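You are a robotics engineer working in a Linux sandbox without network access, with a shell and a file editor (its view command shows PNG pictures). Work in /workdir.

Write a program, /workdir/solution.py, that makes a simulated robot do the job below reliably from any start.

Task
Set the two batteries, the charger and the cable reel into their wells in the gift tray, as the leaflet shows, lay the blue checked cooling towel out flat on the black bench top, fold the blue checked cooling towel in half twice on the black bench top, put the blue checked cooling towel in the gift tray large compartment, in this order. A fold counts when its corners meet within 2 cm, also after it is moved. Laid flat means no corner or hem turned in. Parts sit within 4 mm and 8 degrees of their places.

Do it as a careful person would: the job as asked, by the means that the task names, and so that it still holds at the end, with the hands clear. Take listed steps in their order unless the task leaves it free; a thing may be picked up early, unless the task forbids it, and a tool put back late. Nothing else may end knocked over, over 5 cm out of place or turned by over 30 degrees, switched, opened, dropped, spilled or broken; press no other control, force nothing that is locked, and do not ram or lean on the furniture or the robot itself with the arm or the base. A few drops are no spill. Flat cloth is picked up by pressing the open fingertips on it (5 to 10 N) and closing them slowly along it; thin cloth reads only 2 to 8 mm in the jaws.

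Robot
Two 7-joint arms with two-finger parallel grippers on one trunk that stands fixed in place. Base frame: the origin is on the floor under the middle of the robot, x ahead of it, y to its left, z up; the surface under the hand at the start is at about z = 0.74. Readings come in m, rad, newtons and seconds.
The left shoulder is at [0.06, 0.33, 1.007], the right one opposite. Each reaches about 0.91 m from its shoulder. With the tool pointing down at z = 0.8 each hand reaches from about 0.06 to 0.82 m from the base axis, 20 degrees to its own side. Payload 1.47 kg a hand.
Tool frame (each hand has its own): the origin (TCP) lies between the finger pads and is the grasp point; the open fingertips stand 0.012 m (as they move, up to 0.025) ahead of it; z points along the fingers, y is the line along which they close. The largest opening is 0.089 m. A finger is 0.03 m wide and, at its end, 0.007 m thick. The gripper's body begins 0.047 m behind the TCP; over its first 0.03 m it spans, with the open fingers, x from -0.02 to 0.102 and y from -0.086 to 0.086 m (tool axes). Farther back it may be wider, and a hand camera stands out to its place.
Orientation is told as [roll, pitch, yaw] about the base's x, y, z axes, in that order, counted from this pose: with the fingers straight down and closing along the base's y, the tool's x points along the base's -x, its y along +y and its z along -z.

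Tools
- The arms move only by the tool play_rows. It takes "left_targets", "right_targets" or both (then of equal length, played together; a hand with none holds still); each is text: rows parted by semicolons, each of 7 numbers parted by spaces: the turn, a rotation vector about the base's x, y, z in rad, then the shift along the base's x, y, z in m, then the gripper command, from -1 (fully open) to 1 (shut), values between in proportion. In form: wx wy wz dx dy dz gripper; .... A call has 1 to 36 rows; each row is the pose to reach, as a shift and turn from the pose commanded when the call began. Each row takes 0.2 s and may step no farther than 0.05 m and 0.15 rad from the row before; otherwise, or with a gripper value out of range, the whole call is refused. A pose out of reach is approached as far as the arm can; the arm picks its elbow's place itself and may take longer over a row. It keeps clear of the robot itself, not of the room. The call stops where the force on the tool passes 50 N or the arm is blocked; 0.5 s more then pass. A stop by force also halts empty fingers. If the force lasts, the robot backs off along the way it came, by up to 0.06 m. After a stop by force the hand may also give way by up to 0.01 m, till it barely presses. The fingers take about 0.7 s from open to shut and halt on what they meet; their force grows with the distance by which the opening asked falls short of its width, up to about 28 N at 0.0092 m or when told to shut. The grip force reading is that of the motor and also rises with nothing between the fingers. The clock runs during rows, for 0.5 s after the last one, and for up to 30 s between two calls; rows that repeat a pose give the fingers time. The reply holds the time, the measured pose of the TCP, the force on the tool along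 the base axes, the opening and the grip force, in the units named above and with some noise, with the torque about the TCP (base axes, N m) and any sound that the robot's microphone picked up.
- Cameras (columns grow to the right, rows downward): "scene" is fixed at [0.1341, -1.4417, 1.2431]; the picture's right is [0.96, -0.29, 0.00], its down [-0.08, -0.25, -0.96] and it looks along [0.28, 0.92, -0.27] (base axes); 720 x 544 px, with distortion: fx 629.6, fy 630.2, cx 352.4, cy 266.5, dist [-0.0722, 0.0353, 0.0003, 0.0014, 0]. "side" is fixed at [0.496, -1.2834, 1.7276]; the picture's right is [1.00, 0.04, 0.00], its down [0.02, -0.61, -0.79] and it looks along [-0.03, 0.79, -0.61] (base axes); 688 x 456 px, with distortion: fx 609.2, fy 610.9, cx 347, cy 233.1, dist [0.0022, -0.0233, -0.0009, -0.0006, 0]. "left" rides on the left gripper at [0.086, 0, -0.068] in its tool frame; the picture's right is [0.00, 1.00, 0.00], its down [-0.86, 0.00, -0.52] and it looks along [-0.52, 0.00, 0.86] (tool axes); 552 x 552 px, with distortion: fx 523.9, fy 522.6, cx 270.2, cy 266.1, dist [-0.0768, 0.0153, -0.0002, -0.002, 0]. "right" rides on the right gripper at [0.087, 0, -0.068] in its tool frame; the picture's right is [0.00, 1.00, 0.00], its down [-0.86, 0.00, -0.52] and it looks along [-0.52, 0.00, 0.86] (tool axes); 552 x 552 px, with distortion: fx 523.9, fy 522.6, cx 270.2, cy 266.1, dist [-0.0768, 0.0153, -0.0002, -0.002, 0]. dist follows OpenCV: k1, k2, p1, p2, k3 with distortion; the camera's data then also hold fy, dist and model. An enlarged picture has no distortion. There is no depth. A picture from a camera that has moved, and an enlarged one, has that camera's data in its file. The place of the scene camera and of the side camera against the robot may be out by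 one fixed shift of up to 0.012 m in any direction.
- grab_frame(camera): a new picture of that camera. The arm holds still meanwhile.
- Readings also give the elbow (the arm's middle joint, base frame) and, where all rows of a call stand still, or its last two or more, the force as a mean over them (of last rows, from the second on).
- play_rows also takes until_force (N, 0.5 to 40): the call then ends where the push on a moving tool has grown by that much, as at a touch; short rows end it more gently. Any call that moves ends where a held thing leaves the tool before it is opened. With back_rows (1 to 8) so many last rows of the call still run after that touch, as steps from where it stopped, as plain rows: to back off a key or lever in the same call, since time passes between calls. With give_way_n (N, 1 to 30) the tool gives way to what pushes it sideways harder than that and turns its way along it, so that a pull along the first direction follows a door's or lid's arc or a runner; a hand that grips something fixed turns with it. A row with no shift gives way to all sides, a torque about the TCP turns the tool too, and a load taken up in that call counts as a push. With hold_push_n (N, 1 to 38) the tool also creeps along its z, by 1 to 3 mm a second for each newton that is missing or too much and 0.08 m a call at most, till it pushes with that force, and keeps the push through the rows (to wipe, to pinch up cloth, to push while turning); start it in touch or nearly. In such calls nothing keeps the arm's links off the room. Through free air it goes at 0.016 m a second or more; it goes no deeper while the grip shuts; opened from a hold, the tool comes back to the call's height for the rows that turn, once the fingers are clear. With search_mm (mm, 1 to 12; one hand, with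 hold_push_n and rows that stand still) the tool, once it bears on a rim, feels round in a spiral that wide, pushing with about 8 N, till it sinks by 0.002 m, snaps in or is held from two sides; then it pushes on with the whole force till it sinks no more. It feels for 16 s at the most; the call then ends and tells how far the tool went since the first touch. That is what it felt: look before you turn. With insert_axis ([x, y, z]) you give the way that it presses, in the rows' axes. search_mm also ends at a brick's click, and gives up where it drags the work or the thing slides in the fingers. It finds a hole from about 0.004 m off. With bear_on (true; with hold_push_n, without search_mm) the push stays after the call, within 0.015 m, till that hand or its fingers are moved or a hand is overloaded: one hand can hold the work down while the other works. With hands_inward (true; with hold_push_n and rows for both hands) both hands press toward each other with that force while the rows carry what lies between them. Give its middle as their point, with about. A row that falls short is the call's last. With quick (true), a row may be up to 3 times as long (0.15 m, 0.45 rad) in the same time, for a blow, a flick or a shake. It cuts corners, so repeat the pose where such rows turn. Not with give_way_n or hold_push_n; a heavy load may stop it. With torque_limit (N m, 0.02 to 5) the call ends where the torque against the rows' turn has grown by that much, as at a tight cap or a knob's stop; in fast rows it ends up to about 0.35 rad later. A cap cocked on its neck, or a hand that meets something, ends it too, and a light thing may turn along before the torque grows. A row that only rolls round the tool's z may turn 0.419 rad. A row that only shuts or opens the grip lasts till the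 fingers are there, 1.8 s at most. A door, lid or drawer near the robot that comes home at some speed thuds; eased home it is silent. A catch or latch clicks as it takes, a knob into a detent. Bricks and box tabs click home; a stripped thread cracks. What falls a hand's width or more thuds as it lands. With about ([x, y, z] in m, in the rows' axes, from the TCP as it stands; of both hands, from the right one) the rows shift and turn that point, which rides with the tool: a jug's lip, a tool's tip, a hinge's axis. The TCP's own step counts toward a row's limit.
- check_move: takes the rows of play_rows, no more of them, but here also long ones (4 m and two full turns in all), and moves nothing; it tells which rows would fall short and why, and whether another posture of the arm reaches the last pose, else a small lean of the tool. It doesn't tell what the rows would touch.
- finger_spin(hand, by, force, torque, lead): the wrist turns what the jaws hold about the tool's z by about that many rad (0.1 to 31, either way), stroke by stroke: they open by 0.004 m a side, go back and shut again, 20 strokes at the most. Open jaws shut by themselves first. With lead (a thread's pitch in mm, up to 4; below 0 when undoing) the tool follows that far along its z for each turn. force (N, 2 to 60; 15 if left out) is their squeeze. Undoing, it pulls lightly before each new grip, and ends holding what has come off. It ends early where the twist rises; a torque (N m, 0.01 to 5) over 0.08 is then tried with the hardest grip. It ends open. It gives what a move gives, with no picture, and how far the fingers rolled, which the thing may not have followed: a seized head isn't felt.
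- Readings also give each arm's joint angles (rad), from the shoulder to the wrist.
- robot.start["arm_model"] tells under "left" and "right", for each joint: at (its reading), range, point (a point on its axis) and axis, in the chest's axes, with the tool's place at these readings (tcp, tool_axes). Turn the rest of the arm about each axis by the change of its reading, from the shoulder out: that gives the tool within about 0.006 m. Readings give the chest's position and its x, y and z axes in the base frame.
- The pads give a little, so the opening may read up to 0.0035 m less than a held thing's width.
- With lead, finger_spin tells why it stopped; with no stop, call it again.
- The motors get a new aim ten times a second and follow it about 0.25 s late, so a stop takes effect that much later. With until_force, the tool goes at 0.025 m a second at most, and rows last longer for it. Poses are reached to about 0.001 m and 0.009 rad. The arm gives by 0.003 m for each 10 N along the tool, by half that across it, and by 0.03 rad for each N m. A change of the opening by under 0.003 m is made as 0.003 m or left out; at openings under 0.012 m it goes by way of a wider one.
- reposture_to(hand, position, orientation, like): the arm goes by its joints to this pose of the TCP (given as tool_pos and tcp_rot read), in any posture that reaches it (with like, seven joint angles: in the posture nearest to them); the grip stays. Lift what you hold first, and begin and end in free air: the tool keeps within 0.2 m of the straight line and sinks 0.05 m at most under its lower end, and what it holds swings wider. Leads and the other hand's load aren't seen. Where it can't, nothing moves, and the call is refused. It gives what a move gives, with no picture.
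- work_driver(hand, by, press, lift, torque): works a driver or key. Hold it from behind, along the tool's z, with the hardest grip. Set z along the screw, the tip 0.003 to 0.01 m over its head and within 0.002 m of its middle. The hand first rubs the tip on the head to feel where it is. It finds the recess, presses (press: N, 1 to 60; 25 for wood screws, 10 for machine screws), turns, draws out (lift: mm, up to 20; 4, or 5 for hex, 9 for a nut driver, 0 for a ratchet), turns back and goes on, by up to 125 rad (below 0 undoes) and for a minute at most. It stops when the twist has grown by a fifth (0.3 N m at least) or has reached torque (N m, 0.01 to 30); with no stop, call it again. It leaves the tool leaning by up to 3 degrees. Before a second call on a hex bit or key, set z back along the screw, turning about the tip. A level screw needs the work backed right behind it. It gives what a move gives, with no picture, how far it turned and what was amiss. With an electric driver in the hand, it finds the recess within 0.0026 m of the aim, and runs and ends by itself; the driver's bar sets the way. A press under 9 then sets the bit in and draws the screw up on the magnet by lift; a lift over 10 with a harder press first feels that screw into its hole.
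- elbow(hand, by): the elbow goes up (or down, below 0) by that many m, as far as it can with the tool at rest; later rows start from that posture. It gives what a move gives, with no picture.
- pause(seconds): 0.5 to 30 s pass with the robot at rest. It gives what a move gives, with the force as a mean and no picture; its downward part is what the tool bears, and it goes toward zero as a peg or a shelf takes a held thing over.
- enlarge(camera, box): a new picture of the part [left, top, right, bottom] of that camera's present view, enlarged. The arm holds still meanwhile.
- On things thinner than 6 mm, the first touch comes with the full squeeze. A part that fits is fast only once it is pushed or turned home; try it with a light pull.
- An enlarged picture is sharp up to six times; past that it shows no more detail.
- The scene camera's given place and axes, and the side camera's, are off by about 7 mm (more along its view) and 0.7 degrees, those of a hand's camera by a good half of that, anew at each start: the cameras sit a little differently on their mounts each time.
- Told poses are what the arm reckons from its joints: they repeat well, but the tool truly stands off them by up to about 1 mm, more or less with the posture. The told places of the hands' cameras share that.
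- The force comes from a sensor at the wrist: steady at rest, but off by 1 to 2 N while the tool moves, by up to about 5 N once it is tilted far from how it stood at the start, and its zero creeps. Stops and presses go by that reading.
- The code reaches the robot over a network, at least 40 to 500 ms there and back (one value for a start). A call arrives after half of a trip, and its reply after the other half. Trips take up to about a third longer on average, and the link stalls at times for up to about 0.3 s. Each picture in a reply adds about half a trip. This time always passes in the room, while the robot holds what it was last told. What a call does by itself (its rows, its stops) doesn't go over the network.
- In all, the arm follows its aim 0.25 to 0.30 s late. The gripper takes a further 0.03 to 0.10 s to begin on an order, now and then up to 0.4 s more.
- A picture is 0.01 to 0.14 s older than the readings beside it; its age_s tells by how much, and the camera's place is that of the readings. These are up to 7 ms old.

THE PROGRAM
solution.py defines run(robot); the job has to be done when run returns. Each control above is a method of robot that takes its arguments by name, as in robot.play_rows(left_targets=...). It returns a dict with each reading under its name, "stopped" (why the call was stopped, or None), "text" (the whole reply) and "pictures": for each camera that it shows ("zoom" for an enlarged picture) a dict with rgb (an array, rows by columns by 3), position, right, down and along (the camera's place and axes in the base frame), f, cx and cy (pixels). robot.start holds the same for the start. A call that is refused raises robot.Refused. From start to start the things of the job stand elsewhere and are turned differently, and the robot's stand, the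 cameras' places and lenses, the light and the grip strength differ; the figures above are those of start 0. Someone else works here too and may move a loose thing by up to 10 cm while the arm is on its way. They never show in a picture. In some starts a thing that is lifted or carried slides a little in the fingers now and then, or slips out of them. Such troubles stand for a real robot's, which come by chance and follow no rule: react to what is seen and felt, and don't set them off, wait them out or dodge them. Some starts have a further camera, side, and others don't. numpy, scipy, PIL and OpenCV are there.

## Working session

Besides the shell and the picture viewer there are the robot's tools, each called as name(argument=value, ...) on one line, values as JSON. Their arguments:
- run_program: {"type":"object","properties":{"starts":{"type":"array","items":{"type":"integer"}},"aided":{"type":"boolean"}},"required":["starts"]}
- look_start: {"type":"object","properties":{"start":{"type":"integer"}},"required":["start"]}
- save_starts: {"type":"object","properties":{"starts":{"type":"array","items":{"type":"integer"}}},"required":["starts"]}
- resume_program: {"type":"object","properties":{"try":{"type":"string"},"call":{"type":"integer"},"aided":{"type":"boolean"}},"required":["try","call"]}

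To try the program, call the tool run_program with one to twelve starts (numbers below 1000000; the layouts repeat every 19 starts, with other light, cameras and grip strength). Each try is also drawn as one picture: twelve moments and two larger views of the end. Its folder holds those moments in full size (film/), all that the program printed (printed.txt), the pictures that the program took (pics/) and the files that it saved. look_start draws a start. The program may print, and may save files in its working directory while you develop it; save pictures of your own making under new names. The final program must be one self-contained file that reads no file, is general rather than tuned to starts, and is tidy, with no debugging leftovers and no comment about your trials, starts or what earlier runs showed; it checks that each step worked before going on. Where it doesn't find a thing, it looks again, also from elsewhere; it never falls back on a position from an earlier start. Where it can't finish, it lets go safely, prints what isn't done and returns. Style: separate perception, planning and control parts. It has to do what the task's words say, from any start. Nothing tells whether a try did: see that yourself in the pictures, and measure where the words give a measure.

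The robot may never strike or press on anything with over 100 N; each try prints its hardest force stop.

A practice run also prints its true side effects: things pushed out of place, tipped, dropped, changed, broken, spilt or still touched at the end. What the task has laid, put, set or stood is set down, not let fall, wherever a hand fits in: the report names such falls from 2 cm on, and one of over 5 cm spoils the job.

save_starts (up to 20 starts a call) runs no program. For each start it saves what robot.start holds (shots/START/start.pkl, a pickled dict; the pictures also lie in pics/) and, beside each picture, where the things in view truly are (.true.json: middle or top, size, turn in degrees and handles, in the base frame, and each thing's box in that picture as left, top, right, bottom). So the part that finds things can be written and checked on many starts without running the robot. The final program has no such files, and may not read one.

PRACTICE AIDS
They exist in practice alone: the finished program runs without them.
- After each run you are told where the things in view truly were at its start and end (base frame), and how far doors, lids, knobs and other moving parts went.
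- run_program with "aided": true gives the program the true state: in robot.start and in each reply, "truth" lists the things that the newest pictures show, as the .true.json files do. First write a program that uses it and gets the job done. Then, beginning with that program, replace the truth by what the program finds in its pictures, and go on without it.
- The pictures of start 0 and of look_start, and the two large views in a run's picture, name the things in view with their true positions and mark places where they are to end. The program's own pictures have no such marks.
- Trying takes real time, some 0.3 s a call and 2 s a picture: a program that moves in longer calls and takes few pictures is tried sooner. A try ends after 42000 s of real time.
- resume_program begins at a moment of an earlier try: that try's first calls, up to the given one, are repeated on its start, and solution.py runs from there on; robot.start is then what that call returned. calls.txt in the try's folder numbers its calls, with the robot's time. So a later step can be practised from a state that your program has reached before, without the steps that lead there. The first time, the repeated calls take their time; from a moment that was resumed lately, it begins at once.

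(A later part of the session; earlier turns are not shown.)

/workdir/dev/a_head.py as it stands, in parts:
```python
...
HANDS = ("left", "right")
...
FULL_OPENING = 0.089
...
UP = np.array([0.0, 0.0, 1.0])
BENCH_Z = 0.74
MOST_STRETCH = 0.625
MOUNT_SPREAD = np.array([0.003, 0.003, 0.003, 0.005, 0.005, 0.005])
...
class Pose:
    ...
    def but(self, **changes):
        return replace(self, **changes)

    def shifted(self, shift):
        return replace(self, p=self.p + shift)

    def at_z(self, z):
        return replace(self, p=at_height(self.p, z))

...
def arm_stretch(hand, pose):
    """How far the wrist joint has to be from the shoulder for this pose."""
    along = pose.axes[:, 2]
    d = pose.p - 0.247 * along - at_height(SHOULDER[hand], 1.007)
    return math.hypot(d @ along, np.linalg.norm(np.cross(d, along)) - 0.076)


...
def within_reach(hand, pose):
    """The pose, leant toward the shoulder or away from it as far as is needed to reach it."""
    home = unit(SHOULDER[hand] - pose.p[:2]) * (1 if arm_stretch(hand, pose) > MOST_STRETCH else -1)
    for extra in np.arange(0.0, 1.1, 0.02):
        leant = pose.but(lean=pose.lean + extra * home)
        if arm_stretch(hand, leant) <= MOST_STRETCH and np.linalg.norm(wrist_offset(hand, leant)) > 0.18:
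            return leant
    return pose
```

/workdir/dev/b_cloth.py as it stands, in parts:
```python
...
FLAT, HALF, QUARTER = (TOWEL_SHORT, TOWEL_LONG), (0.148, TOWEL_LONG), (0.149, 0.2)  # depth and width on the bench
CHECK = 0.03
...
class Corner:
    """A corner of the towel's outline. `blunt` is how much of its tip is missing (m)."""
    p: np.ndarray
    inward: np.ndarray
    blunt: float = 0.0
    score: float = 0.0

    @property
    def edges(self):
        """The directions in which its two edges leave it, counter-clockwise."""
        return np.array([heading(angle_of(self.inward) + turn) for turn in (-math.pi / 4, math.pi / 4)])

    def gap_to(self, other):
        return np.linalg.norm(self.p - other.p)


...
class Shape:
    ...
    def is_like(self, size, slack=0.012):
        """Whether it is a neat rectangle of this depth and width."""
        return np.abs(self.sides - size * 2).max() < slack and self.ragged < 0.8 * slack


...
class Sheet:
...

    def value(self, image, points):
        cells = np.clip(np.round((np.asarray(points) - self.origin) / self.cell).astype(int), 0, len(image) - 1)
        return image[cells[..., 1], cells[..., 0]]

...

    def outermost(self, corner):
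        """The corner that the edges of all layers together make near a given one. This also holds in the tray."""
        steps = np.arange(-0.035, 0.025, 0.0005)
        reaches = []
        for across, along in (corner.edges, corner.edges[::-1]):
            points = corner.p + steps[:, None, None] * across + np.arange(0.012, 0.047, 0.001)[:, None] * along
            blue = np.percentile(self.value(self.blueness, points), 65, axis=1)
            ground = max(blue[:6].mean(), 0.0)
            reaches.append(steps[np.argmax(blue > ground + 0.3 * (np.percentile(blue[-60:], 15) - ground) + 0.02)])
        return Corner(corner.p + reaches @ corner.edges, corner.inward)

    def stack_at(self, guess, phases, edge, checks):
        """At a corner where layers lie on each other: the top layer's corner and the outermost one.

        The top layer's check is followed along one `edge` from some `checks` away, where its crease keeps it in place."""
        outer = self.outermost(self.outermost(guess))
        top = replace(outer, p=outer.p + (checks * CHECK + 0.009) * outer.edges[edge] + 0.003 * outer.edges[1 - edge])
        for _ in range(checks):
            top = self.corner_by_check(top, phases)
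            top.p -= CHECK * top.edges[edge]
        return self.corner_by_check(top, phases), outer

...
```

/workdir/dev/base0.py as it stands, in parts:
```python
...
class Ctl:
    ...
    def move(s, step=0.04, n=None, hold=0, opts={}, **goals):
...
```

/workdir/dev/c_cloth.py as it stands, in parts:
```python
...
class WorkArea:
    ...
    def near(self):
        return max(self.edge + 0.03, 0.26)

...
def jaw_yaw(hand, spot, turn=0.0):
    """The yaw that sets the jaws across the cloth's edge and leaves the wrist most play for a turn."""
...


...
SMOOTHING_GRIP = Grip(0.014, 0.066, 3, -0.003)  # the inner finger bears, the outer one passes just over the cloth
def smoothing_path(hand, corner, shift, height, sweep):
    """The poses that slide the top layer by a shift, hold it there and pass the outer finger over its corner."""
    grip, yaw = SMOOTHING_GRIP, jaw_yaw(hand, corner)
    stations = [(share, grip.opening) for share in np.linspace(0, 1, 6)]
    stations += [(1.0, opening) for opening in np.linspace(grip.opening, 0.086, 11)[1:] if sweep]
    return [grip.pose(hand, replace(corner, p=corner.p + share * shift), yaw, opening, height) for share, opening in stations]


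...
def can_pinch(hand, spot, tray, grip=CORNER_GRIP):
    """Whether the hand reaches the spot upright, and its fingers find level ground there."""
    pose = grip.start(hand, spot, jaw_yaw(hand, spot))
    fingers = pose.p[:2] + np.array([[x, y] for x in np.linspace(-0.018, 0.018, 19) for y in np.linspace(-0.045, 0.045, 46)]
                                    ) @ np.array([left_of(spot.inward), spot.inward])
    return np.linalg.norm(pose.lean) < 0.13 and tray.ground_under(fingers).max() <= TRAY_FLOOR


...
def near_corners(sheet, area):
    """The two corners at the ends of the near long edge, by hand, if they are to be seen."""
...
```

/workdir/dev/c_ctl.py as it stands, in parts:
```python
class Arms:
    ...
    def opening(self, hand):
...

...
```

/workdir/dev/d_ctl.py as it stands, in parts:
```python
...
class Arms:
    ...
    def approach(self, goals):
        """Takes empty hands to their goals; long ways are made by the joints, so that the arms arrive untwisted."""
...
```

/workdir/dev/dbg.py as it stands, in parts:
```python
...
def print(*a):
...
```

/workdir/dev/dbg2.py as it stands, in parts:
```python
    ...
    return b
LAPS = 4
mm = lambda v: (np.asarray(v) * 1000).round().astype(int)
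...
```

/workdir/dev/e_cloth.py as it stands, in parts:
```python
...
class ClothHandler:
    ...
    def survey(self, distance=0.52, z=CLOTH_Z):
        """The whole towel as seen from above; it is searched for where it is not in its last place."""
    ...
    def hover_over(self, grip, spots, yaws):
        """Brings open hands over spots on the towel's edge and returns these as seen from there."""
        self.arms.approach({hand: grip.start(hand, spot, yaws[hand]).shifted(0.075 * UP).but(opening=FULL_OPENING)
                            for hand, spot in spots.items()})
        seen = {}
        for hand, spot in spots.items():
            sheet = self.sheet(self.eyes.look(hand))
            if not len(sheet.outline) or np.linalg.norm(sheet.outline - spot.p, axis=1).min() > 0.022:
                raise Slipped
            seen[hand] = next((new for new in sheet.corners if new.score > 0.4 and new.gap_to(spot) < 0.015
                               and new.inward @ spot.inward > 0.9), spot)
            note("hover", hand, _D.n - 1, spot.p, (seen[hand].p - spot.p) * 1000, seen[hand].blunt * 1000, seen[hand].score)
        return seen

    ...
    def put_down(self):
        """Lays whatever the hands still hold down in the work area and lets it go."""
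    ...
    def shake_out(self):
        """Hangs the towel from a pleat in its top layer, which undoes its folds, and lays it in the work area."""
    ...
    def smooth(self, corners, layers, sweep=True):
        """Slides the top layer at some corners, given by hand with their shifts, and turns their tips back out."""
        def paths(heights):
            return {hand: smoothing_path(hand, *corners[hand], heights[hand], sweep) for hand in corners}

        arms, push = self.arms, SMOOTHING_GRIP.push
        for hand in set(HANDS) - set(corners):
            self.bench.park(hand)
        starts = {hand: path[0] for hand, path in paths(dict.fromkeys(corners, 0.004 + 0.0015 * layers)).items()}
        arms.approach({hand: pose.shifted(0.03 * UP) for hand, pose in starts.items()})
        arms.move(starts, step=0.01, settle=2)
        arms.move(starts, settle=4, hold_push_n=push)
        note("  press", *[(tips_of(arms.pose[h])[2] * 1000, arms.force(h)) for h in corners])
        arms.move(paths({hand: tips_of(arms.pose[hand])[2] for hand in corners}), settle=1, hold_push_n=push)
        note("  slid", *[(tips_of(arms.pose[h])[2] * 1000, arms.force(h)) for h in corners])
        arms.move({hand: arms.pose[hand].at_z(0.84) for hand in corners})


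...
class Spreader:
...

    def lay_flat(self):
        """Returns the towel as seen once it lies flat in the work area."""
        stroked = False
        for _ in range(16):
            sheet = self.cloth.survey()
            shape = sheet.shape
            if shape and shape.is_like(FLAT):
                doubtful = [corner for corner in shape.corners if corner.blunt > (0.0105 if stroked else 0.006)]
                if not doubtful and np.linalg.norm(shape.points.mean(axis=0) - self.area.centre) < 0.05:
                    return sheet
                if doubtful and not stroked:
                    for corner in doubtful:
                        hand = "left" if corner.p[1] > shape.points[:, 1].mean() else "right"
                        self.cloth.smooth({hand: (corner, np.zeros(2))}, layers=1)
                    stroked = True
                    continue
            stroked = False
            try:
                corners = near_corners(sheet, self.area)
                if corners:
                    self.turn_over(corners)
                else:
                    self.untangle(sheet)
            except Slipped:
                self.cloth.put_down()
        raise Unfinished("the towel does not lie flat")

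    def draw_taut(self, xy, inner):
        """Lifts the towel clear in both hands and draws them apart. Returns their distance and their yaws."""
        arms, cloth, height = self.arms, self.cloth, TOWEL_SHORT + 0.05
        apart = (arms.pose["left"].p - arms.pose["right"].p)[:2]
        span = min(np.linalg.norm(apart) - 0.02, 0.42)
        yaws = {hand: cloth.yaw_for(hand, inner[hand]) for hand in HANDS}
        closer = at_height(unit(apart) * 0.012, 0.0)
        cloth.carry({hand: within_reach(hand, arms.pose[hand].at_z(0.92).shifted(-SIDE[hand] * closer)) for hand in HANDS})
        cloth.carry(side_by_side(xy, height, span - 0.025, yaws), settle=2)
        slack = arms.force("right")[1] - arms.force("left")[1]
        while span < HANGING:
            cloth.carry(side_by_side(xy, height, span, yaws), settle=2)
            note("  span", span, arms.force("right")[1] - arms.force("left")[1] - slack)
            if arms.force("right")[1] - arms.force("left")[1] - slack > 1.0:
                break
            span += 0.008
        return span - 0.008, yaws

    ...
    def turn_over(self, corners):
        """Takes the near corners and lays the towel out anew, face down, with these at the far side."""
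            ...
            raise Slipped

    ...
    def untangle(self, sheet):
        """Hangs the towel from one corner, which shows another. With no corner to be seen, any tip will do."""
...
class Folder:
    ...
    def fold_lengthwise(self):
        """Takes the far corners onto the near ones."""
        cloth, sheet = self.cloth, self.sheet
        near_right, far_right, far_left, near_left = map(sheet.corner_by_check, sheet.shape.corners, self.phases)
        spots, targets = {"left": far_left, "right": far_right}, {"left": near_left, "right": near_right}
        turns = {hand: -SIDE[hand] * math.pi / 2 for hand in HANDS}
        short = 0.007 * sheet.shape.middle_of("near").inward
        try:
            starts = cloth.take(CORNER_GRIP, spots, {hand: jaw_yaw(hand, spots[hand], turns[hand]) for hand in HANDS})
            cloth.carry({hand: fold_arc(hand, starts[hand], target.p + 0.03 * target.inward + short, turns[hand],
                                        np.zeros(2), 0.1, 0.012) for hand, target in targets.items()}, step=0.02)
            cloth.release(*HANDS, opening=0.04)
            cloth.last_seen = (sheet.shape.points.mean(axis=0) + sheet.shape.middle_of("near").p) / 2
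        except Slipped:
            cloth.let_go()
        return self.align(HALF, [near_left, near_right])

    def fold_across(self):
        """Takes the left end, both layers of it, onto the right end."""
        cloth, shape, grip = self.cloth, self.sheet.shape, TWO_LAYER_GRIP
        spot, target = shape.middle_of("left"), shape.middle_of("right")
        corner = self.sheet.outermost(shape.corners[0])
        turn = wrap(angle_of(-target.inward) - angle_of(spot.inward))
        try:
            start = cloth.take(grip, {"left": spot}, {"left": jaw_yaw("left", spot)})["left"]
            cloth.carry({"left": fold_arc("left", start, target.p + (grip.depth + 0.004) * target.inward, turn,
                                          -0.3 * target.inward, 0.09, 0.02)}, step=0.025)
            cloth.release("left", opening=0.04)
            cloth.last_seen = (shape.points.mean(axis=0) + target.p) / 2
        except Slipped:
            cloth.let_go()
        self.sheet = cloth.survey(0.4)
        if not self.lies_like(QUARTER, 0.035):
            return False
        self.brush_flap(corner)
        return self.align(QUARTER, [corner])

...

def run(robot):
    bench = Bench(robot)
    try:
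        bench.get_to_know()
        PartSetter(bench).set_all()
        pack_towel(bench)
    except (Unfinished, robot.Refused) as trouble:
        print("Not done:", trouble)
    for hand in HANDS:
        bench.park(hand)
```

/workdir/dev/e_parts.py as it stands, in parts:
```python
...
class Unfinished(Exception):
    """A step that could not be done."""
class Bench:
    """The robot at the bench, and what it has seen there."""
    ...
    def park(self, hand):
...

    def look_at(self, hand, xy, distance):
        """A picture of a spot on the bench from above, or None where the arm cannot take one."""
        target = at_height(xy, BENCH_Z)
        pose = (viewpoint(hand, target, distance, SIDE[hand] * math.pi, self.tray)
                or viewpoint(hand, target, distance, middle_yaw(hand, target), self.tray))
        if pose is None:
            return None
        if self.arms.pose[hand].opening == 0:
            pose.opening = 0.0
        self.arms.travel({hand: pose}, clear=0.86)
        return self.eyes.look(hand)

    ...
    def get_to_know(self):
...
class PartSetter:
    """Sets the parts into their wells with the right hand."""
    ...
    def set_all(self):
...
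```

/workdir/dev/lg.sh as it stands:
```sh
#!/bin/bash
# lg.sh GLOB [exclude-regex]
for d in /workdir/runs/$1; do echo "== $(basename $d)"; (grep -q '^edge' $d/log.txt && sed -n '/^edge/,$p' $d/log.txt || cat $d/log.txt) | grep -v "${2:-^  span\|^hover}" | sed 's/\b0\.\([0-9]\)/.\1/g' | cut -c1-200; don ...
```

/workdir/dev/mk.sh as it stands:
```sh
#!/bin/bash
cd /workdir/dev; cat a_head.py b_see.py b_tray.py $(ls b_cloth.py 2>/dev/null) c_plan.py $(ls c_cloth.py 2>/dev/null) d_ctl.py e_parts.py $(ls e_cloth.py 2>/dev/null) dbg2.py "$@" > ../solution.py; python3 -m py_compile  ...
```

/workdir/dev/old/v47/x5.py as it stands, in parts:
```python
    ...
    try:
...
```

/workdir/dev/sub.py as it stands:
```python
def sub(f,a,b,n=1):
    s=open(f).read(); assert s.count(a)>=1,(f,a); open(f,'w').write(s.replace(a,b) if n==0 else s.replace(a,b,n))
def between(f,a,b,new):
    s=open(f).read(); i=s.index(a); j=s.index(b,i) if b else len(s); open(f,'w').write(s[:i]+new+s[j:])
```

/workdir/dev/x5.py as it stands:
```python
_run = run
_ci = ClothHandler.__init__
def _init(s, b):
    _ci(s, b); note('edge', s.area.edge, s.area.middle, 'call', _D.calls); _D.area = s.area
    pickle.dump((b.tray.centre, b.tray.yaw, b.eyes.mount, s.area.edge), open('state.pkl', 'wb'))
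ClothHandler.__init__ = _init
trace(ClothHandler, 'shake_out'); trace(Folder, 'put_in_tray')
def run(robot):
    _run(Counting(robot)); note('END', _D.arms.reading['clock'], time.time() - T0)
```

```bash
cd /workdir/dev; cat > /tmp/p.py <<'E'
from sub import *
between('b_cloth.py','    def outermost(self, corner):','        for _ in range(checks):','''    def edge_near(self, p, across, along):
        """How far `across` from a point the cloth begins, on a short stretch `along` from there. This also holds in the tray."""
        steps = np.arange(-0.035, 0.025, 0.0005)
        points = p + steps[:, None, None] * across + np.arange(0.012, 0.047, 0.001)[:, None] * along
        blue = np.percentile(self.value(self.blueness, points), 65, axis=1)
        ground = max(blue[:6].mean(), 0.0)
        return steps[np.argmax(blue > ground + 0.3 * (np.percentile(blue[-60:], 15) - ground) + 0.02)]

    def outermost(self, corner):
        """The corner that the edges of all layers together make near a given one."""
        depths = [self.edge_near(corner.p, *edges) for edges in (corner.edges, corner.edges[::-1])]
        return Corner(corner.p + depths @ corner.edges, corner.inward)

    def stack_at(self, guess, phases, edge, checks):
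        """At a corner where layers lie on each other: the top layer's corner and the outermost one.

        The top layer's check is followed along one `edge` from some `checks` away, where its crease keeps it in place."""
        outer = self.outermost(self.outermost(guess))
        along, across = outer.edges[edge], outer.edges[1 - edge]
        start = outer.p + (checks * CHECK + 0.009) * along
        top = replace(outer, p=start + (self.edge_near(start, across, along) + 0.003) * across)
''')
E
python3 /tmp/p.py; ./mk.sh x5.py; cat env.py | head -20; cat t18.py | head -20; ls ../runs/061_start25/*.pkl | tail -3; python3 t20.py 061s25:13,5,4 062s21:4,5; python3 t16.py 2 600 .15 061s25:5,13
```

```text
import sys; sys.path.insert(0,'/workdir/dev')
from ld import *
import os,time
for _f in ('a_head','b_see','b_tray','b_cloth','c_plan','c_cloth'):
    if os.path.exists('/workdir/dev/%s.py'%_f): exec(compile(open('/workdir/dev/%s.py'%_f).read(),_f,'exec'))
np.set_printoptions(precision=4,suppress=True,linewidth=160)
def draw(sh, tw=None, half=None):
    im=np.clip(sh.rgb[...,::-1]*(0.5+0.5*sh.known[...,None]),0,255).astype(np.uint8).copy()
    px=lambda p: tuple(int(round(v)) for v in (np.asarray(p)[:2]-sh.origin)/sh.cell)
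    for p,s in zip(sh.outline,sh.sure): cv2.circle(im,px(p),0,(0,255,0) if s else (0,0,255),1)
    if tw:
        for c in tw['own_corners']: cv2.circle(im,px(c),3,(255,0,255),-1)
    for c in sh.corners:
        for d in (heading(angle_of(c.inward)+.785),heading(angle_of(c.inward)-.785)): cv2.line(im,px(c.p),px(c.p+d*.03),(0,160,255),2)
    if sh.shape: cv2.polylines(im,[np.array([px(p) for p in sh.shape.points])],True,(0,0,255),1)
    if len(sh.outline):
        m=(sh.outline.max(0)+sh.outline.min(0))/2; h=int((half or np.ptp(sh.outline,axis=0).max()/2+.03)/sh.cell); cx,cy=px(m)
        im=cv2.copyMakeBorder(im,h,h,h,h,0)[cy:cy+2*h,cx:cx+2*h]
    else: m=sh.origin+340*sh.cell; h=340
    im=cv2.resize(im.transpose(1,0,2)[::-1,::-1],(400,400),interpolation=cv2.INTER_AREA).copy()
from env import *
import re
def sheet_of(f,z=CLOTH_Z):
    p=load(f); v=View(p,p['mount']); e,c,y=p['area']; a=WorkArea(e,Tray(c,y))
    return Sheet(v,functools.partial(a.shows_bench,v),z),p
def phases(sh):
    P=sh.shape.points; out=[]
    for a,b in zip(P,np.roll(P,-1,0)):
        u=unit(b-a); L=np.linalg.norm(b-a)
        out.append(np.mean([sh.check_waves(a+u*s,u,left_of(u),.06)[1] for s in np.arange(.03,L-.09,.03)]))
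    return np.array(out)
def find(sh,p,first,second,ph1,ph2,skip=.03):
    for _ in range(2):
        w=sh.check_waves(p+skip*(first+second),first,second,.06)*np.exp(-2j*math.pi*skip/CHECK)
        d=-np.angle(w/np.array([ph1,ph2]))*CHECK/2/math.pi
        p=p+d[0]*first+d[1]*second
    return p,np.abs(w)
if __name__=='__main__':
  for d in sorted(glob.glob('/workdir/runs/%s/'%sys.argv[1])):
    L=[l for l in open(d+'log.txt') if l.startswith(('survey','released'))]
../runs/061_start25/snap_012_right.pkl
../runs/061_start25/snap_013_right.pkl
../runs/061_start25/state.pkl
061s25 13 top-outer [ 4 -5] tips-outer [0 7] [0 6] [34  0] [19  1] 1.44
061s25 5 top-outer [24 21] tips-outer [1 2] [ 8 -4] [37 -6] [12 -3] 1.36
061s25 4 top-outer [15 -7] tips-outer [0 1] [ 7 -6] [25 14] [ 8 -1] 0.64
062s21 4 top-outer [13 16] tips-outer [1 5] [5 3] [19 22] [14  1] 0.99
062s21 5 top-outer [ 3 13] tips-outer [0 5] [2 3] [ 4 13] [10  2] 1.42Traceback (most recent call last):
  File "/tmp/p.py", line 1, in <module>
    from sub import *
ModuleNotFoundError: No module named 'sub'
```

View /workdir/v/a.jpg

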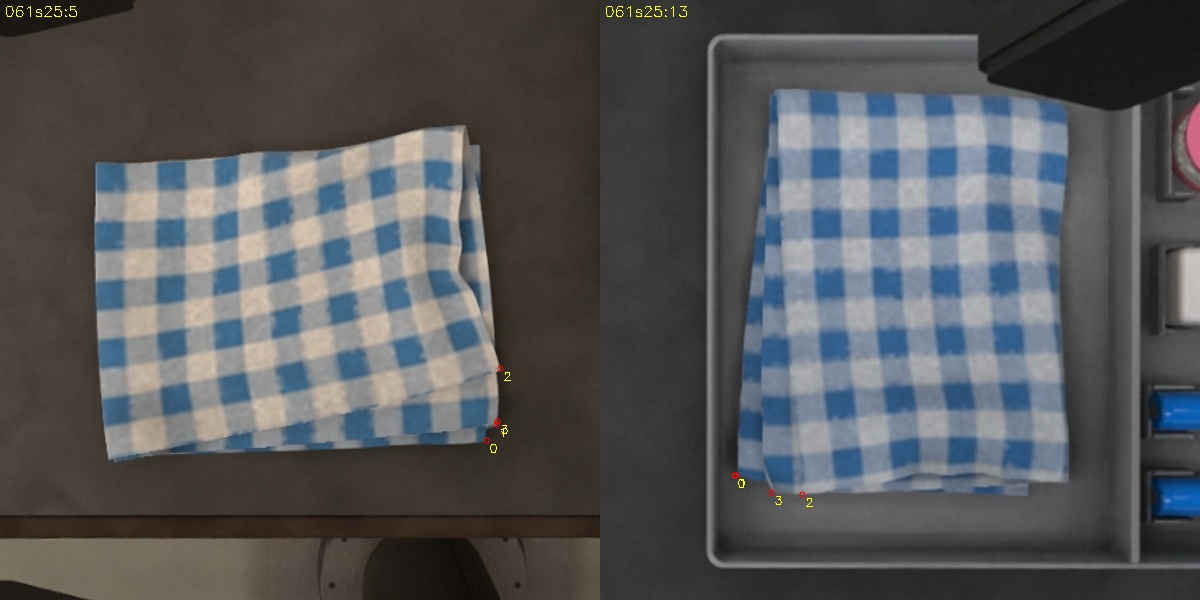

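```bash
cd /workdir/dev; PYTHONPATH=. python3 /tmp/p.py; ./mk.sh x5.py;  python3 t20.py 061s25:13,5,4 062s21:4,5
```

```text
061s25 13 top-outer [34 -1] tips-outer [0 7] [0 6] [34  0] [19  1] 1.42
061s25 5 top-outer [24 21] tips-outer [1 2] [ 8 -4] [37 -6] [12 -3] 1.36
061s25 4 top-outer [15 -7] tips-outer [0 1] [ 7 -6] [25 14] [ 8 -1] 0.64
062s21 4 top-outer [13 16] tips-outer [1 5] [5 3] [19 22] [14  1] 0.99
062s21 5 top-outer [ 3 13] tips-outer [0 5] [2 3] [ 4 13] [10  2] 1.42
```

```bash
cd /workdir/dev; sed -i 's/(checks \* CHECK + 0.009)/(checks * CHECK + 0.007)/' b_cloth.py; for s in 19 20 21 22 23 24 25 26; do echo "== $s"; sed -n '/^edge/,/== fold_lengthwise/p' ../runs/048_start$s/log.txt | grep -v '^  span\|^hover\|touch\|^pinched\|on top' | sed 's/\b0\.\([0-9]\)/.\1/g; s/\[\[.*\]\]//' | cut -c1-130 | head -28; done
```

```text
== 19
edge .216 .209 call 126
survey 36 call 134 .298 ([252. 175. 259. 121.] 43 (14 21 27 11))  .300 
first True
< trail snap 38 t 251 real 318 None
second 38 ((1.248 .392) (.990 .276) (.330 .403))  .590 
< lay_triangle snap 40 t 294 real 553 True
second 40 ((1.399 .253))  .460 
< lay_triangle snap 42 t 342 real 836 True
second 42 ((1.278 .255) (.681 .404))  .500 
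< lay_triangle snap 44 t 391 real 1007 True
survey 44 call 243 .661 None  .660 
first True
< trail snap 46 t 444 real 1111 None
second 46 ()  .440 
< lay_triangle snap 48 t 488 real 1343 True
second 48 ((.770 .358) (.619 .241))  .570 
< lay_out snap 50 t 533 real 1582 True
survey 50 call 314 .982 ([296. 386. 291. 394.] 10 (5 21 0 13))  .970 
SHORT left [.259 .362 .788] 3.938 [-.011  .009] [.26  .365 .804] 3.937 [-.009  .008] (-.447 -.761 .436 3.150 .457 .747 .332)
SHORT left [.259 .362 .768] 3.938 [-.011  .009] [.26  .365 .804] 3.937 [-.011  .008] (-.447 -.763 .436 3.152 .457 .747 .332)
SHORT right [ .279 -.014  .768] -.677 [-.009 -.011] [ .28  -.014  .783] -.677 [-.007 -.012] (1.044 .082 -.079 2.571 .014 .476 -1.5
slipped .000 2.000
survey 53 call 340 .222 None  .220 
first True
< trail snap 55 t 629 real 1854 None
second 55 ((1.067 .218))  .270 
< lay_triangle snap 57 t 671 real 2050 False
survey 57 call 393 .656 ([271. 310. 246. 308.] 12 (1 6 0 6))  .650 
== 20
edge .364 .126 call 125
survey 35 call 135 .235 None  .240 
first False
slipped .000
survey 37 call 164 .236 None  .240 
first False
< trail snap 39 t 313 real 534 None
survey 39 call 188 .370 None  .370 
first False
< trail snap 41 t 361 real 720 None
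survey 42 call 215 .471 None  .470 
first True
< trail snap 44 t 408 real 835 None
second 44 ((1.330 .456))  .730 
< lay_triangle snap 46 t 449 real 951 True
second 46 ((1.363 .374) (1.300 .233))  .590 
< lay_out snap 48 t 495 real 1086 True
survey 48 call 285 .982 ([285. 389. 298. 397.] 8 (11 10 20 2))  .970 
< stroke snap 49 t 517 real 1102 None
< stroke snap 49 t 526 real 1111 None
< stroke snap 49 t 535 real 1119 None
survey 49 call 305 1.000 ([290. 392. 298. 397.] 5 (5 4 2 1))  .980 
== fold_lengthwise
== 21
edge .364 .126 call 121
survey 34 call 129 .293 None  .290 
first True
< trail snap 36 t 268 real 350 None
second 36 ((1.321 .470))  .690 
< lay_triangle snap 38 t 311 real 567 True
second 38 ((1.381 .246) (.861 .376))  .580 
< lay_out snap 40 t 362 real 833 True
survey 40 call 197 1.010 ([295. 395. 298. 395.] 2 (10 3 8 1))  1.000 
< stroke snap 41 t 385 real 850 None
< stroke snap 41 t 395 real 858 None
survey 41 call 212 1.013 ([295. 396. 298. 395.] 2 (5 3 0 1))  1.000 
== fold_lengthwise
== 22
edge .268 .230 call 131
survey 36 call 140 .285 ([221. 122. 288. 159.] 59 (13 17 22 23))  .290 
first True
< trail snap 38 t 303 real 377 None
second 38 ()  .440 
< lay_triangle snap 40 t 354 real 663 True
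second 40 ((1.394 .367) (1.369 .245))  .510 
< lay_out snap 42 t 413 real 893 True
survey 42 call 219 .998 ([293. 396. 300. 388.] 15 (19 2 10 1))  .980 
survey 45 call 237 .999 ([293. 396. 300. 389.] 15 (19 2 10 1))  .980 
survey 48 call 255 .999 ([293. 396. 300. 389.] 15 (19 2 10 1))  .980 
survey 51 call 273 .998 ([293. 396. 300. 389.] 15 (19 2 10 1))  .980 
survey 54 call 291 .999 ([293. 396. 300. 389.] 15 (19 2 10 1))  .980 
survey 57 call 309 .998 ([292. 396. 300. 389.] 15 (19 2 10 1))  .980 
survey 60 call 327 .999 ([293. 396. 300. 389.] 15 (19 2 10 1))  .980 
survey 63 call 345 .998 ([293. 396. 300. 388.] 15 (19 2 10 1))  .980 
survey 66 call 363 .998 ([293. 396. 300. 388.] 15 (19 2 10 0))  .980 
survey 69 call 381 .999 ([293. 396. 300. 389.] 15 (19 2 10 1))  .980 
survey 72 call 399 .998 ([292. 396. 300. 389.] 15 (19 2 10 1))  .980 
survey 75 call 417 1.000 ([293. 396. 300. 389.] 15 (19 2 10 1))  .980 
survey 78 call 435 .999 ([293. 396. 300. 389.] 15 (19 2 11 1))  .980 
survey 81 call 453 .998 ([293. 396. 300. 389.] 15 (19 2 10 1))  .980 
survey 84 call 471 .999 ([293. 396. 300. 389.] 15 (19 2 10 1))  .980 
END 899.800 1224.687
== 23
edge .266 .232 call 121
survey 34 call 129 .306 None  .310 
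first True
< trail snap 36 t 243 real 327 None
second 36 ((.949 .431))  .410 
< lay_triangle snap 38 t 288 real 535 True
second 38 ((1.376 .246) (1.370 .378))  .580 
< lay_out snap 40 t 336 real 808 True
survey 40 call 204 .988 ([285. 389. 298. 398.] 5 (2 5 8 1))  .970 
< stroke snap 41 t 356 real 823 None
survey 41 call 214 .990 ([285. 389. 299. 397.] 5 (2 5 1 1))  .970 
== fold_lengthwise
== 24
edge .268 .230 call 142
survey 38 call 150 .274 None  .270 
first True
< trail snap 40 t 272 real 408 None
second 40 ((.698 .335) (.367 .365))  .310 
< lay_triangle snap 42 t 313 real 702 True
second 42 ((1.283 .296))  .510 
< lay_triangle snap 44 t 370 real 998 True
second 44 ((1.264 .294) (1.222 .385) (.314 .376))  .520 
< lay_triangle snap 46 t 425 real 1325 True
survey 46 call 265 .514 None  .510 
< lay_out snap 49 t 500 real 1641 True
survey 49 call 300 .998 ([292. 392. 298. 393.] 5 (5 0 12 7))  .990 
< stroke snap 50 t 521 real 1664 None
< stroke snap 50 t 530 real 1678 None
survey 50 call 315 1.003 ([292. 393. 298. 393.] 4 (5 0 0 3))  .990 
== fold_lengthwise
== 25
edge .268 .230 call 129
survey 35 call 138 .325 None  .320 
first True
< trail snap 37 t 271 real 358 None
second 37 ((1.221 .471))  .760 
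< lay_triangle snap 39 t 307 real 548 True
second 39 ((1.366 .242) (.702 .373))  .580 
< lay_out snap 41 t 355 real 824 True
survey 41 call 207 .993 ([291. 390. 295. 397.] 5 (12 6 5 1))  .990 
< stroke snap 42 t 378 real 843 None
< stroke snap 42 t 387 real 851 None
survey 42 call 220 .998 ([292. 390. 295. 398.] 4 (5 1 6 1))  .990 
== fold_lengthwise
== 26
edge .216 .209 call 126
survey 36 call 134 .272 None  .270 
first True
< trail snap 38 t 251 real 334 None
second 38 ((1.207 .443) (.958 .278))  .420 
< lay_triangle snap 40 t 295 real 560 True
second 40 ((1.415 .249) (1.398 .379))  .560 
< lay_out snap 42 t 343 real 812 True
survey 42 call 205 1.001 ([291. 391. 299. 397.] 4 (10 0 9 2))  .990 
< stroke snap 43 t 364 real 827 None
< stroke snap 43 t 372 real 836 None
survey 43 call 220 1.003 ([291. 391. 298. 398.] 4 (6 0 1 1))  .990 
== fold_lengthwise
```

```bash
cd /workdir/dev; mkdir -p old/v62; cp *.py old/v62/; cat > /tmp/p.py <<'E'
from sub import *
between('e_cloth.py','    def lay_flat(self):','    def draw_taut','''    def lay_flat(self):
        """Returns the towel as seen once it lies flat in the work area."""
        before, idle = None, 0
        for _ in range(12):
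            sheet, flat = self.smooth_out()
            if flat:
                return sheet
            idle = idle + 1 if before and sheet.lies_as(before) else 0
            corners, before = idle < 2 and near_corners(sheet, self.area), sheet
            try:
                if corners:
                    self.turn_over(corners)
                elif idle == 3:
                    self.cloth.shake_out()
                else:
                    self.untangle(sheet)
            except Slipped:
                self.cloth.put_down()
        raise Unfinished("the towel does not lie flat")

    def smooth_out(self):
        """Turns the corners of a towel that lies open back out. Returns it as then seen, and whether it lies flat."""
        for lap in range(3):
            sheet = self.cloth.survey()
            shape = sheet.shape
            if not shape or not shape.is_like(FLAT, 0.03) or np.linalg.norm(shape.middle - self.area.centre) > 0.05:
                break
            doubtful = [corner for corner in shape.corners if corner.blunt > (0.0105 if lap else 0.006)]
            if not doubtful or lap == 2:
                return sheet, not doubtful and shape.is_like(FLAT)
            for corner in doubtful:
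                self.cloth.smooth({"left" if corner.p[1] > shape.middle[1] else "right": (corner, np.zeros(2))}, layers=1)
        return sheet, False

''')
sub('b_cloth.py','''    @property
    def sides(self):''','''    @property
    def middle(self):
        return self.points.mean(axis=0)

    @property
    def sides(self):''')
sub('e_cloth.py','sheet.shape.points.mean(axis=0)','sheet.shape.middle')
sub('e_cloth.py','(shape.points.mean(axis=0) + target.p)','(shape.middle + target.p)')
sub('b_cloth.py','''    def value(self, image, points):''','''    def lies_as(self, other):
        return np.linalg.norm(self.outline.mean(axis=0) - other.outline.mean(axis=0)) < 0.003

    def value(self, image, points):''')
sub('e_cloth.py','.min() > 0.022:','.min() > 0.022 + spot.blunt:')
sub('c_cloth.py','''    grip, yaw = SMOOTHING_GRIP, jaw_yaw(hand, corner)
''','''    grip, yaw = replace(SMOOTHING_GRIP, depth=max(SMOOTHING_GRIP.depth, 2 * corner.blunt + 0.028)), jaw_yaw(hand, corner)
''')
sub('c_cloth.py','self.edge + 0.03, 0.26)','self.edge + 0.03, 0.275)')
sub('a_head.py','MOST_STRETCH = 0.625','LEAST_STRETCH, MOST_STRETCH = 0.14, 0.625')
sub('a_head.py','if arm_stretch(hand, leant) <= MOST_STRETCH and','if LEAST_STRETCH < arm_stretch(hand, leant) <= MOST_STRETCH and')
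sub('c_cloth.py','''    return np.linalg.norm(pose.lean) < 0.13 and tray''','''    return np.linalg.norm(pose.lean) < grip.thick / grip.opening + 0.025 and tray''')
sub('e_cloth.py','''        arms.approach({hand: pose.shifted(0.03 * UP) for hand, pose in starts.items()})
        arms.move(starts, step=0.01, settle=2)''','''        if not arms.approach({hand: pose.shifted(0.03 * UP) for hand, pose in starts.items()}):
            return
        arms.move(starts, step=0.01, settle=2)''')
between('e_cloth.py','def run(robot):',None,'''def set_parts(bench):
    bench.get_to_know()
    PartSetter(bench).set_all()


def run(robot):
    bench = Bench(robot)
    steps = [("the parts into their wells", set_parts), ("the towel flat, folded twice and into the tray", pack_towel)]
    try:
        while steps:
            steps[0][1](bench)
            del steps[0]
    except (Unfinished, robot.Refused) as trouble:
        print("Not done: %s (%s)" % ("; ".join(name for name, _ in steps), trouble))
    bench.withdraw()
''')
sub('e_parts.py','''    def look_at(self, hand, xy, distance):''','''    def withdraw(self):
        """Sets down whatever a hand may still hold and takes both hands clear."""
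        arms = self.arms
        for hand in HANDS:
            pose = arms.pose[hand]
            if arms.opening(hand) > pose.opening + (0.008 if pose.opening else 0.0004):
                arms.move({hand: within_reach(hand, pose.at_z(0.78))}, step=0.01, until_force=4)
                arms.move({hand: arms.pose[hand].but(opening=min(arms.opening(hand) + 0.02, FULL_OPENING))}, settle=2)
            self.park(hand)

    def look_at(self, hand, xy, distance):''')
E
PYTHONPATH=. python3 /tmp/p.py; sed -i 's/^LAPS = 4/LAPS = 2/' dbg2.py; ./mk.sh x5.py; grep -n "Slipped" e_cloth.py | head -30
```

```text
5:class Slipped(Exception):
60:                raise Slipped
117:            raise Slipped
161:            except Slipped:
216:            except Slipped:
268:            raise Slipped
315:                raise Slipped
372:        except Slipped:
388:        except Slipped:
444:            except Slipped:
```

run_program(starts=[21,22,25,26], aided=true)

```text
start 21: the program ran to its end; ended at 720 s after 361 calls; force stops 0; side effects: none; picture: runs/063_start21/film.png
truly, at the start (base frame, m): gift battery middle [0.488, 0.038, 0.749], turned -98.0 degrees; gift battery middle [0.417, -0.225, 0.749], turned 79.0 degrees; charger middle [0.423, -0.382, 0.751], turned -110.0 degrees; cable reel middle [0.576, -0.104, 0.749], turned 63.0 degrees; blue checked cooling towel middle [0.65, 0.381, 0.758], its own corners [[0.583, 0.434, 0.741], [0.541, 0.366, 0.741], [0.757, 0.375, 0.742], [0.744, 0.485, 0.741]], 29% lying open; black bench top top [0.72, -0.02, 0.74], turned 90.0 degrees; gift tray large compartment top [0.61, -0.291, 0.744], turned -90.0 degrees; gift tray middle [0.61, -0.34, 0.755], turned -90.0 degrees; leaflet middle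 [0.905, -0.311, 0.873], turned -85.0 degrees
truly, at the end (base frame, m): gift battery middle [0.557, -0.441, 0.753], turned 0.0 degrees; gift battery middle [0.515, -0.44, 0.753], turned 0.0 degrees; charger middle [0.617, -0.44, 0.755], turned -90.0 degrees; cable reel middle [0.689, -0.439, 0.753], turned 62.0 degrees; blue checked cooling towel middle [0.573, -0.262, 0.75], its own corners [[0.491, -0.195, 0.78], [0.491, -0.192, 0.778], [0.499, -0.197, 0.771], [0.497, -0.198, 0.77]], 24% lying open; black bench top top [0.72, -0.02, 0.74], turned 90.0 degrees; gift tray large compartment top [0.61, -0.291, 0.744], turned -90.0 degrees

start 22: the program ran to its end; ended at 664 s after 332 calls; force stops 0; side effects: none; picture: runs/063_start22/film.png
truly, at the start (base frame, m): gift battery middle [0.286, -0.175, 0.749], turned 32.0 degrees; gift battery middle [0.322, -0.037, 0.749], turned 176.0 degrees; charger middle [0.314, -0.354, 0.751], turned 91.0 degrees; cable reel middle [0.31, 0.077, 0.749], turned -21.0 degrees; blue checked cooling towel middle [0.591, 0.446, 0.757], its own corners [[0.529, 0.506, 0.741], [0.492, 0.44, 0.741], [0.719, 0.453, 0.742], [0.753, 0.472, 0.741]], 29% lying open; black bench top top [0.62, 0.13, 0.74], turned 90.0 degrees; gift tray large compartment top [0.51, -0.141, 0.744], turned -90.0 degrees; gift tray middle [0.51, -0.19, 0.755], turned -90.0 degrees
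truly, at the end (base frame, m): gift battery middle [0.458, -0.29, 0.753], turned 0.0 degrees; gift battery middle [0.416, -0.291, 0.753], turned 0.0 degrees; charger middle [0.518, -0.29, 0.755], turned -89.0 degrees; cable reel middle [0.59, -0.29, 0.753], turned -56.0 degrees; blue checked cooling towel middle [0.511, -0.119, 0.748], its own corners [[0.426, -0.045, 0.748], [0.425, -0.044, 0.745], [0.43, -0.054, 0.775], [0.43, -0.057, 0.758]], 27% lying open; black bench top top [0.62, 0.13, 0.74], turned 90.0 degrees; gift tray large compartment top [0.51, -0.141, 0.744], turned -90.0 degrees

start 25: the program ran to its end; ended at 1088 s after 576 calls; force stops 0; side effects: none; picture: runs/063_start25/film.png
truly, at the start (base frame, m): gift battery middle [0.492, 0.223, 0.749], turned -96.0 degrees; gift battery middle [0.323, -0.044, 0.749], turned -94.0 degrees; charger middle [0.321, -0.263, 0.751], turned 9.0 degrees; cable reel middle [0.473, 0.092, 0.749], turned -98.0 degrees; blue checked cooling towel middle [0.56, 0.485, 0.757], its own corners [[0.533, 0.569, 0.741], [0.462, 0.522, 0.741], [0.642, 0.403, 0.749], [0.724, 0.524, 0.741]], 32% lying open; black bench top top [0.62, 0.13, 0.74], turned 90.0 degrees; gift tray large compartment top [0.51, -0.141, 0.744], turned -90.0 degrees; gift tray middle [0.51, -0.19, 0.755], turned -90.0 degrees
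truly, at the end (base frame, m): gift battery middle [0.459, -0.291, 0.754], turned 0.0 degrees; gift battery middle [0.417, -0.291, 0.754], turned 0.0 degrees; charger middle [0.519, -0.291, 0.755], turned -90.0 degrees; cable reel middle [0.59, -0.29, 0.753], turned -101.0 degrees; blue checked cooling towel middle [0.476, 0.247, 0.757], its own corners [[0.362, 0.17, 0.744], [0.468, 0.201, 0.773], [0.386, 0.281, 0.741], [0.407, 0.281, 0.741]], 31% lying open; black bench top top [0.62, 0.13, 0.74], turned 90.0 degrees; gift tray large compartment top [0.51, -0.141, 0.744], turned -90.0 degrees
Not done: the towel flat, folded twice and into the tray (the towel does not lie folded in the tray)

start 26: the program ran to its end; ended at 1389 s after 752 calls; force stops 0; side effects: none; picture: runs/063_start26/film.png
truly, at the start (base frame, m): gift battery middle [0.409, 0.118, 0.749], turned -82.0 degrees; gift battery middle [0.265, -0.27, 0.749], turned -175.0 degrees; charger middle [0.384, -0.498, 0.751], turned 147.0 degrees; cable reel middle [0.284, -0.079, 0.749], turned -93.0 degrees; blue checked cooling towel middle [0.419, 0.325, 0.758], its own corners [[0.397, 0.416, 0.741], [0.326, 0.383, 0.741], [0.5, 0.247, 0.741], [0.558, 0.369, 0.741]], 27% lying open; black bench top top [0.57, 0.03, 0.74], turned 90.0 degrees; gift tray large compartment top [0.46, -0.241, 0.744], turned -90.0 degrees; gift tray middle [0.46, -0.29, 0.755], turned -90.0 degrees; leaflet middle [0.78, -0.241, 0.873], turned -100.0 degrees
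truly, at the end (base frame, m): gift battery middle [0.365, -0.389, 0.753], turned 0.0 degrees; gift battery middle [0.409, -0.39, 0.753], turned 0.0 degrees; charger middle [0.467, -0.391, 0.755], turned -90.0 degrees; cable reel middle [0.54, -0.391, 0.753], turned -124.0 degrees; blue checked cooling towel middle [0.469, -0.227, 0.748], its own corners [[0.392, -0.144, 0.769], [0.404, -0.199, 0.748], [0.39, -0.146, 0.758], [0.389, -0.146, 0.756]], 26% lying open; black bench top top [0.57, 0.03, 0.74], turned 90.0 degrees; gift tray large compartment top [0.46, -0.241, 0.744], turned -90.0 degrees; gift tray middle [0.46, -0.29, 0.755], turned -90.0 degrees
```

```bash
cd /workdir/dev; ./lg.sh '063_start2[12]' '^  span\|^hover\|touch\|^pinched\|on top\|^second\|^first\|^<' | sed 's/\[\[.*\]\]//' | cut -c1-170
```

```text
== 063_start21
edge .364 .126 call 121
survey 34 call 129 .293 None  .290 
survey 40 call 198 1.002 ([291. 396. 298. 394.] 2 (6 2 8 2))  .980 
  press (2.497 [-.24 -.36  2.32])
  slid (2.470 [1.5 .8 3.9])
  press (3.197 [-1.13 -.35  2.6 ])
  slid (3.572 [-1.1 -1.1  3.5])
survey 41 call 219 1.004 ([290. 396. 298. 395.] 3 (5 2 3 2))  .990 
== fold_lengthwise
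survey 44 call 243 .505 ([147. 396. 150. 390.] 3 (4 0 0 1)) 01:-9,-5,-15 z15 23:7,-10,2 z2
align ([-4  4] 1.460) ([-4 -2] 1.410)
  press (3.385 [ .08 -.17  2.15]) (3.491 [-.24 -.28  1.56])
  slid (3.872 [ 1.1 -1.4  3.7]) (3.270 [1.5 1.1 3.9])
survey 45 call 257 .505 ([147. 399. 148. 393.] 3 (4 1 1 2)) 01:-3,0,-4 z4 23:3,-3,2 z2
align ([0 0] 1.462) ([-2  0] 1.438)
== fold_across
survey 47 call 276 .261 ([147. 202. 150. 203.] 2 (2 2 2 0)) -6,-5,3 -8,-7,0 11,14,20 3,-3,14 SPREAD 35
survey 48 call 301 .250 ([147. 197. 147. 197.] 1 (3 1 0 0)) 1,-3,2 -2,-5,0 -3,8,11 3,-2,11 SPREAD 17
align ([  2 -14] 1.361)
  press (5.283 [ .26 -.35  .9 ])
  slid (4.971 [.5 1.8 4.8])
survey 49 call 310 .247 ([146. 197. 146. 193.] 1 (1 2 0 0)) 1,1,2 -2,-2,0 0,1,13 2,1,11 SPREAD 13
align ([0 0] 1.401)
== tow [.539 .122] .953
packed 53 (([ .604 -.275] 3.039 .198 .160) [-.109 -.023] [.092 .147])  .280 spread 21
align tray 54 [-20  11] 1.420 -4,4,31 -4,6,32 8,-4,18 2,-5,17 SPREAD 21
  press (8.798 [-.55 -.45  .86])
  slid (9.106 [ .9 -1.3  2.3])
align tray 55 [-17   2] 1.394 -4,0,37 -4,4,38 5,-1,25 2,-4,23 SPREAD 18
  press (8.880 [-.4  -.21  .67])
  slid (9.191 [ 1.4 -.5  2.7])
align tray 56 [-13   1] 1.400 -3,0,37 -4,3,37 5,-1,25 2,-3,23 SPREAD 16
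  press (9.191 [-.24 -.52  .56])
  slid (9.006 [ 1.4 -.9  2.8])
align tray 57 [-2  3] 1.379 -3,1,39 -3,4,37 5,-2,30 3,-3,29 SPREAD 12
END 719.700 1530.725
== 063_start22
edge .266 .232 call 130
survey 35 call 138 .284 ([221. 122. 286. 159.] 59 (12 18 21 23)) 12:227,13,1 z1 03:224,-34,0 z0
survey 39 call 186 1.001 ([290. 394. 299. 395.] 4 (4 4 9 1))  .990 
  press (2.900 [-1.02  .2   2.98])
  slid (2.772 [-1.7 -1.4  4.3])
survey 40 call 199 1.002 ([290. 393. 299. 395.] 5 (4 4 3 1))  .990 
== fold_lengthwise
survey 43 call 222 .502 ([143. 399. 148. 396.] 3 (4 2 0 0)) 01:3,0,-1 z1 23:13,-18,15 z17
align ([0 0] 1.370) ([6 0] 1.399)
  press (3.485 [-.44 -.26  2.35]) (3.912 [-.28 -.65  2.2 ])
  slid (3.873 [ 1.  -1.7  2.7]) (4.070 [.7 .4 1.9])
survey 44 call 236 .505 ([144. 399. 150. 397.] 2 (3 2 0 2)) 01:4,4,-1 z1 23:0,-8,6 z8
align ([0 0] 1.452) ([1 2] 1.451)
== fold_across
survey 46 call 255 .251 ([146. 192. 152. 197.] 3 (3 1 3 0)) -13,-8,1 -6,-12,0 -1,26,26 19,-5,28 SPREAD 46
survey 47 call 281 .259 ([152. 200. 149. 200.] 3 (2 3 2 0)) -4,3,1 3,-2,0 -7,-4,15 8,2,3 SPREAD 20
align ([6 0] 1.427)
  press (5.592 [-.45  .33  1.43])
  slid (5.471 [.7 1.9 3.2])
survey 48 call 290 .258 ([149. 199. 149. 200.] 2 (0 1 1 0)) -5,5,0 2,0,0 -6,-6,16 8,2,3 SPREAD 21
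align ([ 2 -3] 1.437)
== tow [.44  .225] .950
packed 52 (([ .515 -.137] 3.142 .198 .162) [-.094 -.027] [.104 .135])  .270 spread 38
align tray 53 [ 0 17] 1.447 0,12,6 -2,12,4 3,-12,33 0,-11,12 SPREAD 38
  press (9.591 [ .06 -1.02  .77])
  slid (9.507 [ .2 -1.9  2.6])
align tray 54 [0 9] 1.448 -1,8,5 -3,8,4 3,-8,32 1,-9,12 SPREAD 33
  press (9.894 [-.12 -.82  .78])
  slid (9.491 [-.2 -2.4  2.8])
align tray 55 [-3  2] 1.433 -2,5,7 -3,6,4 2,-4,34 2,-7,17 SPREAD 32
END 664.000 1356.805
```

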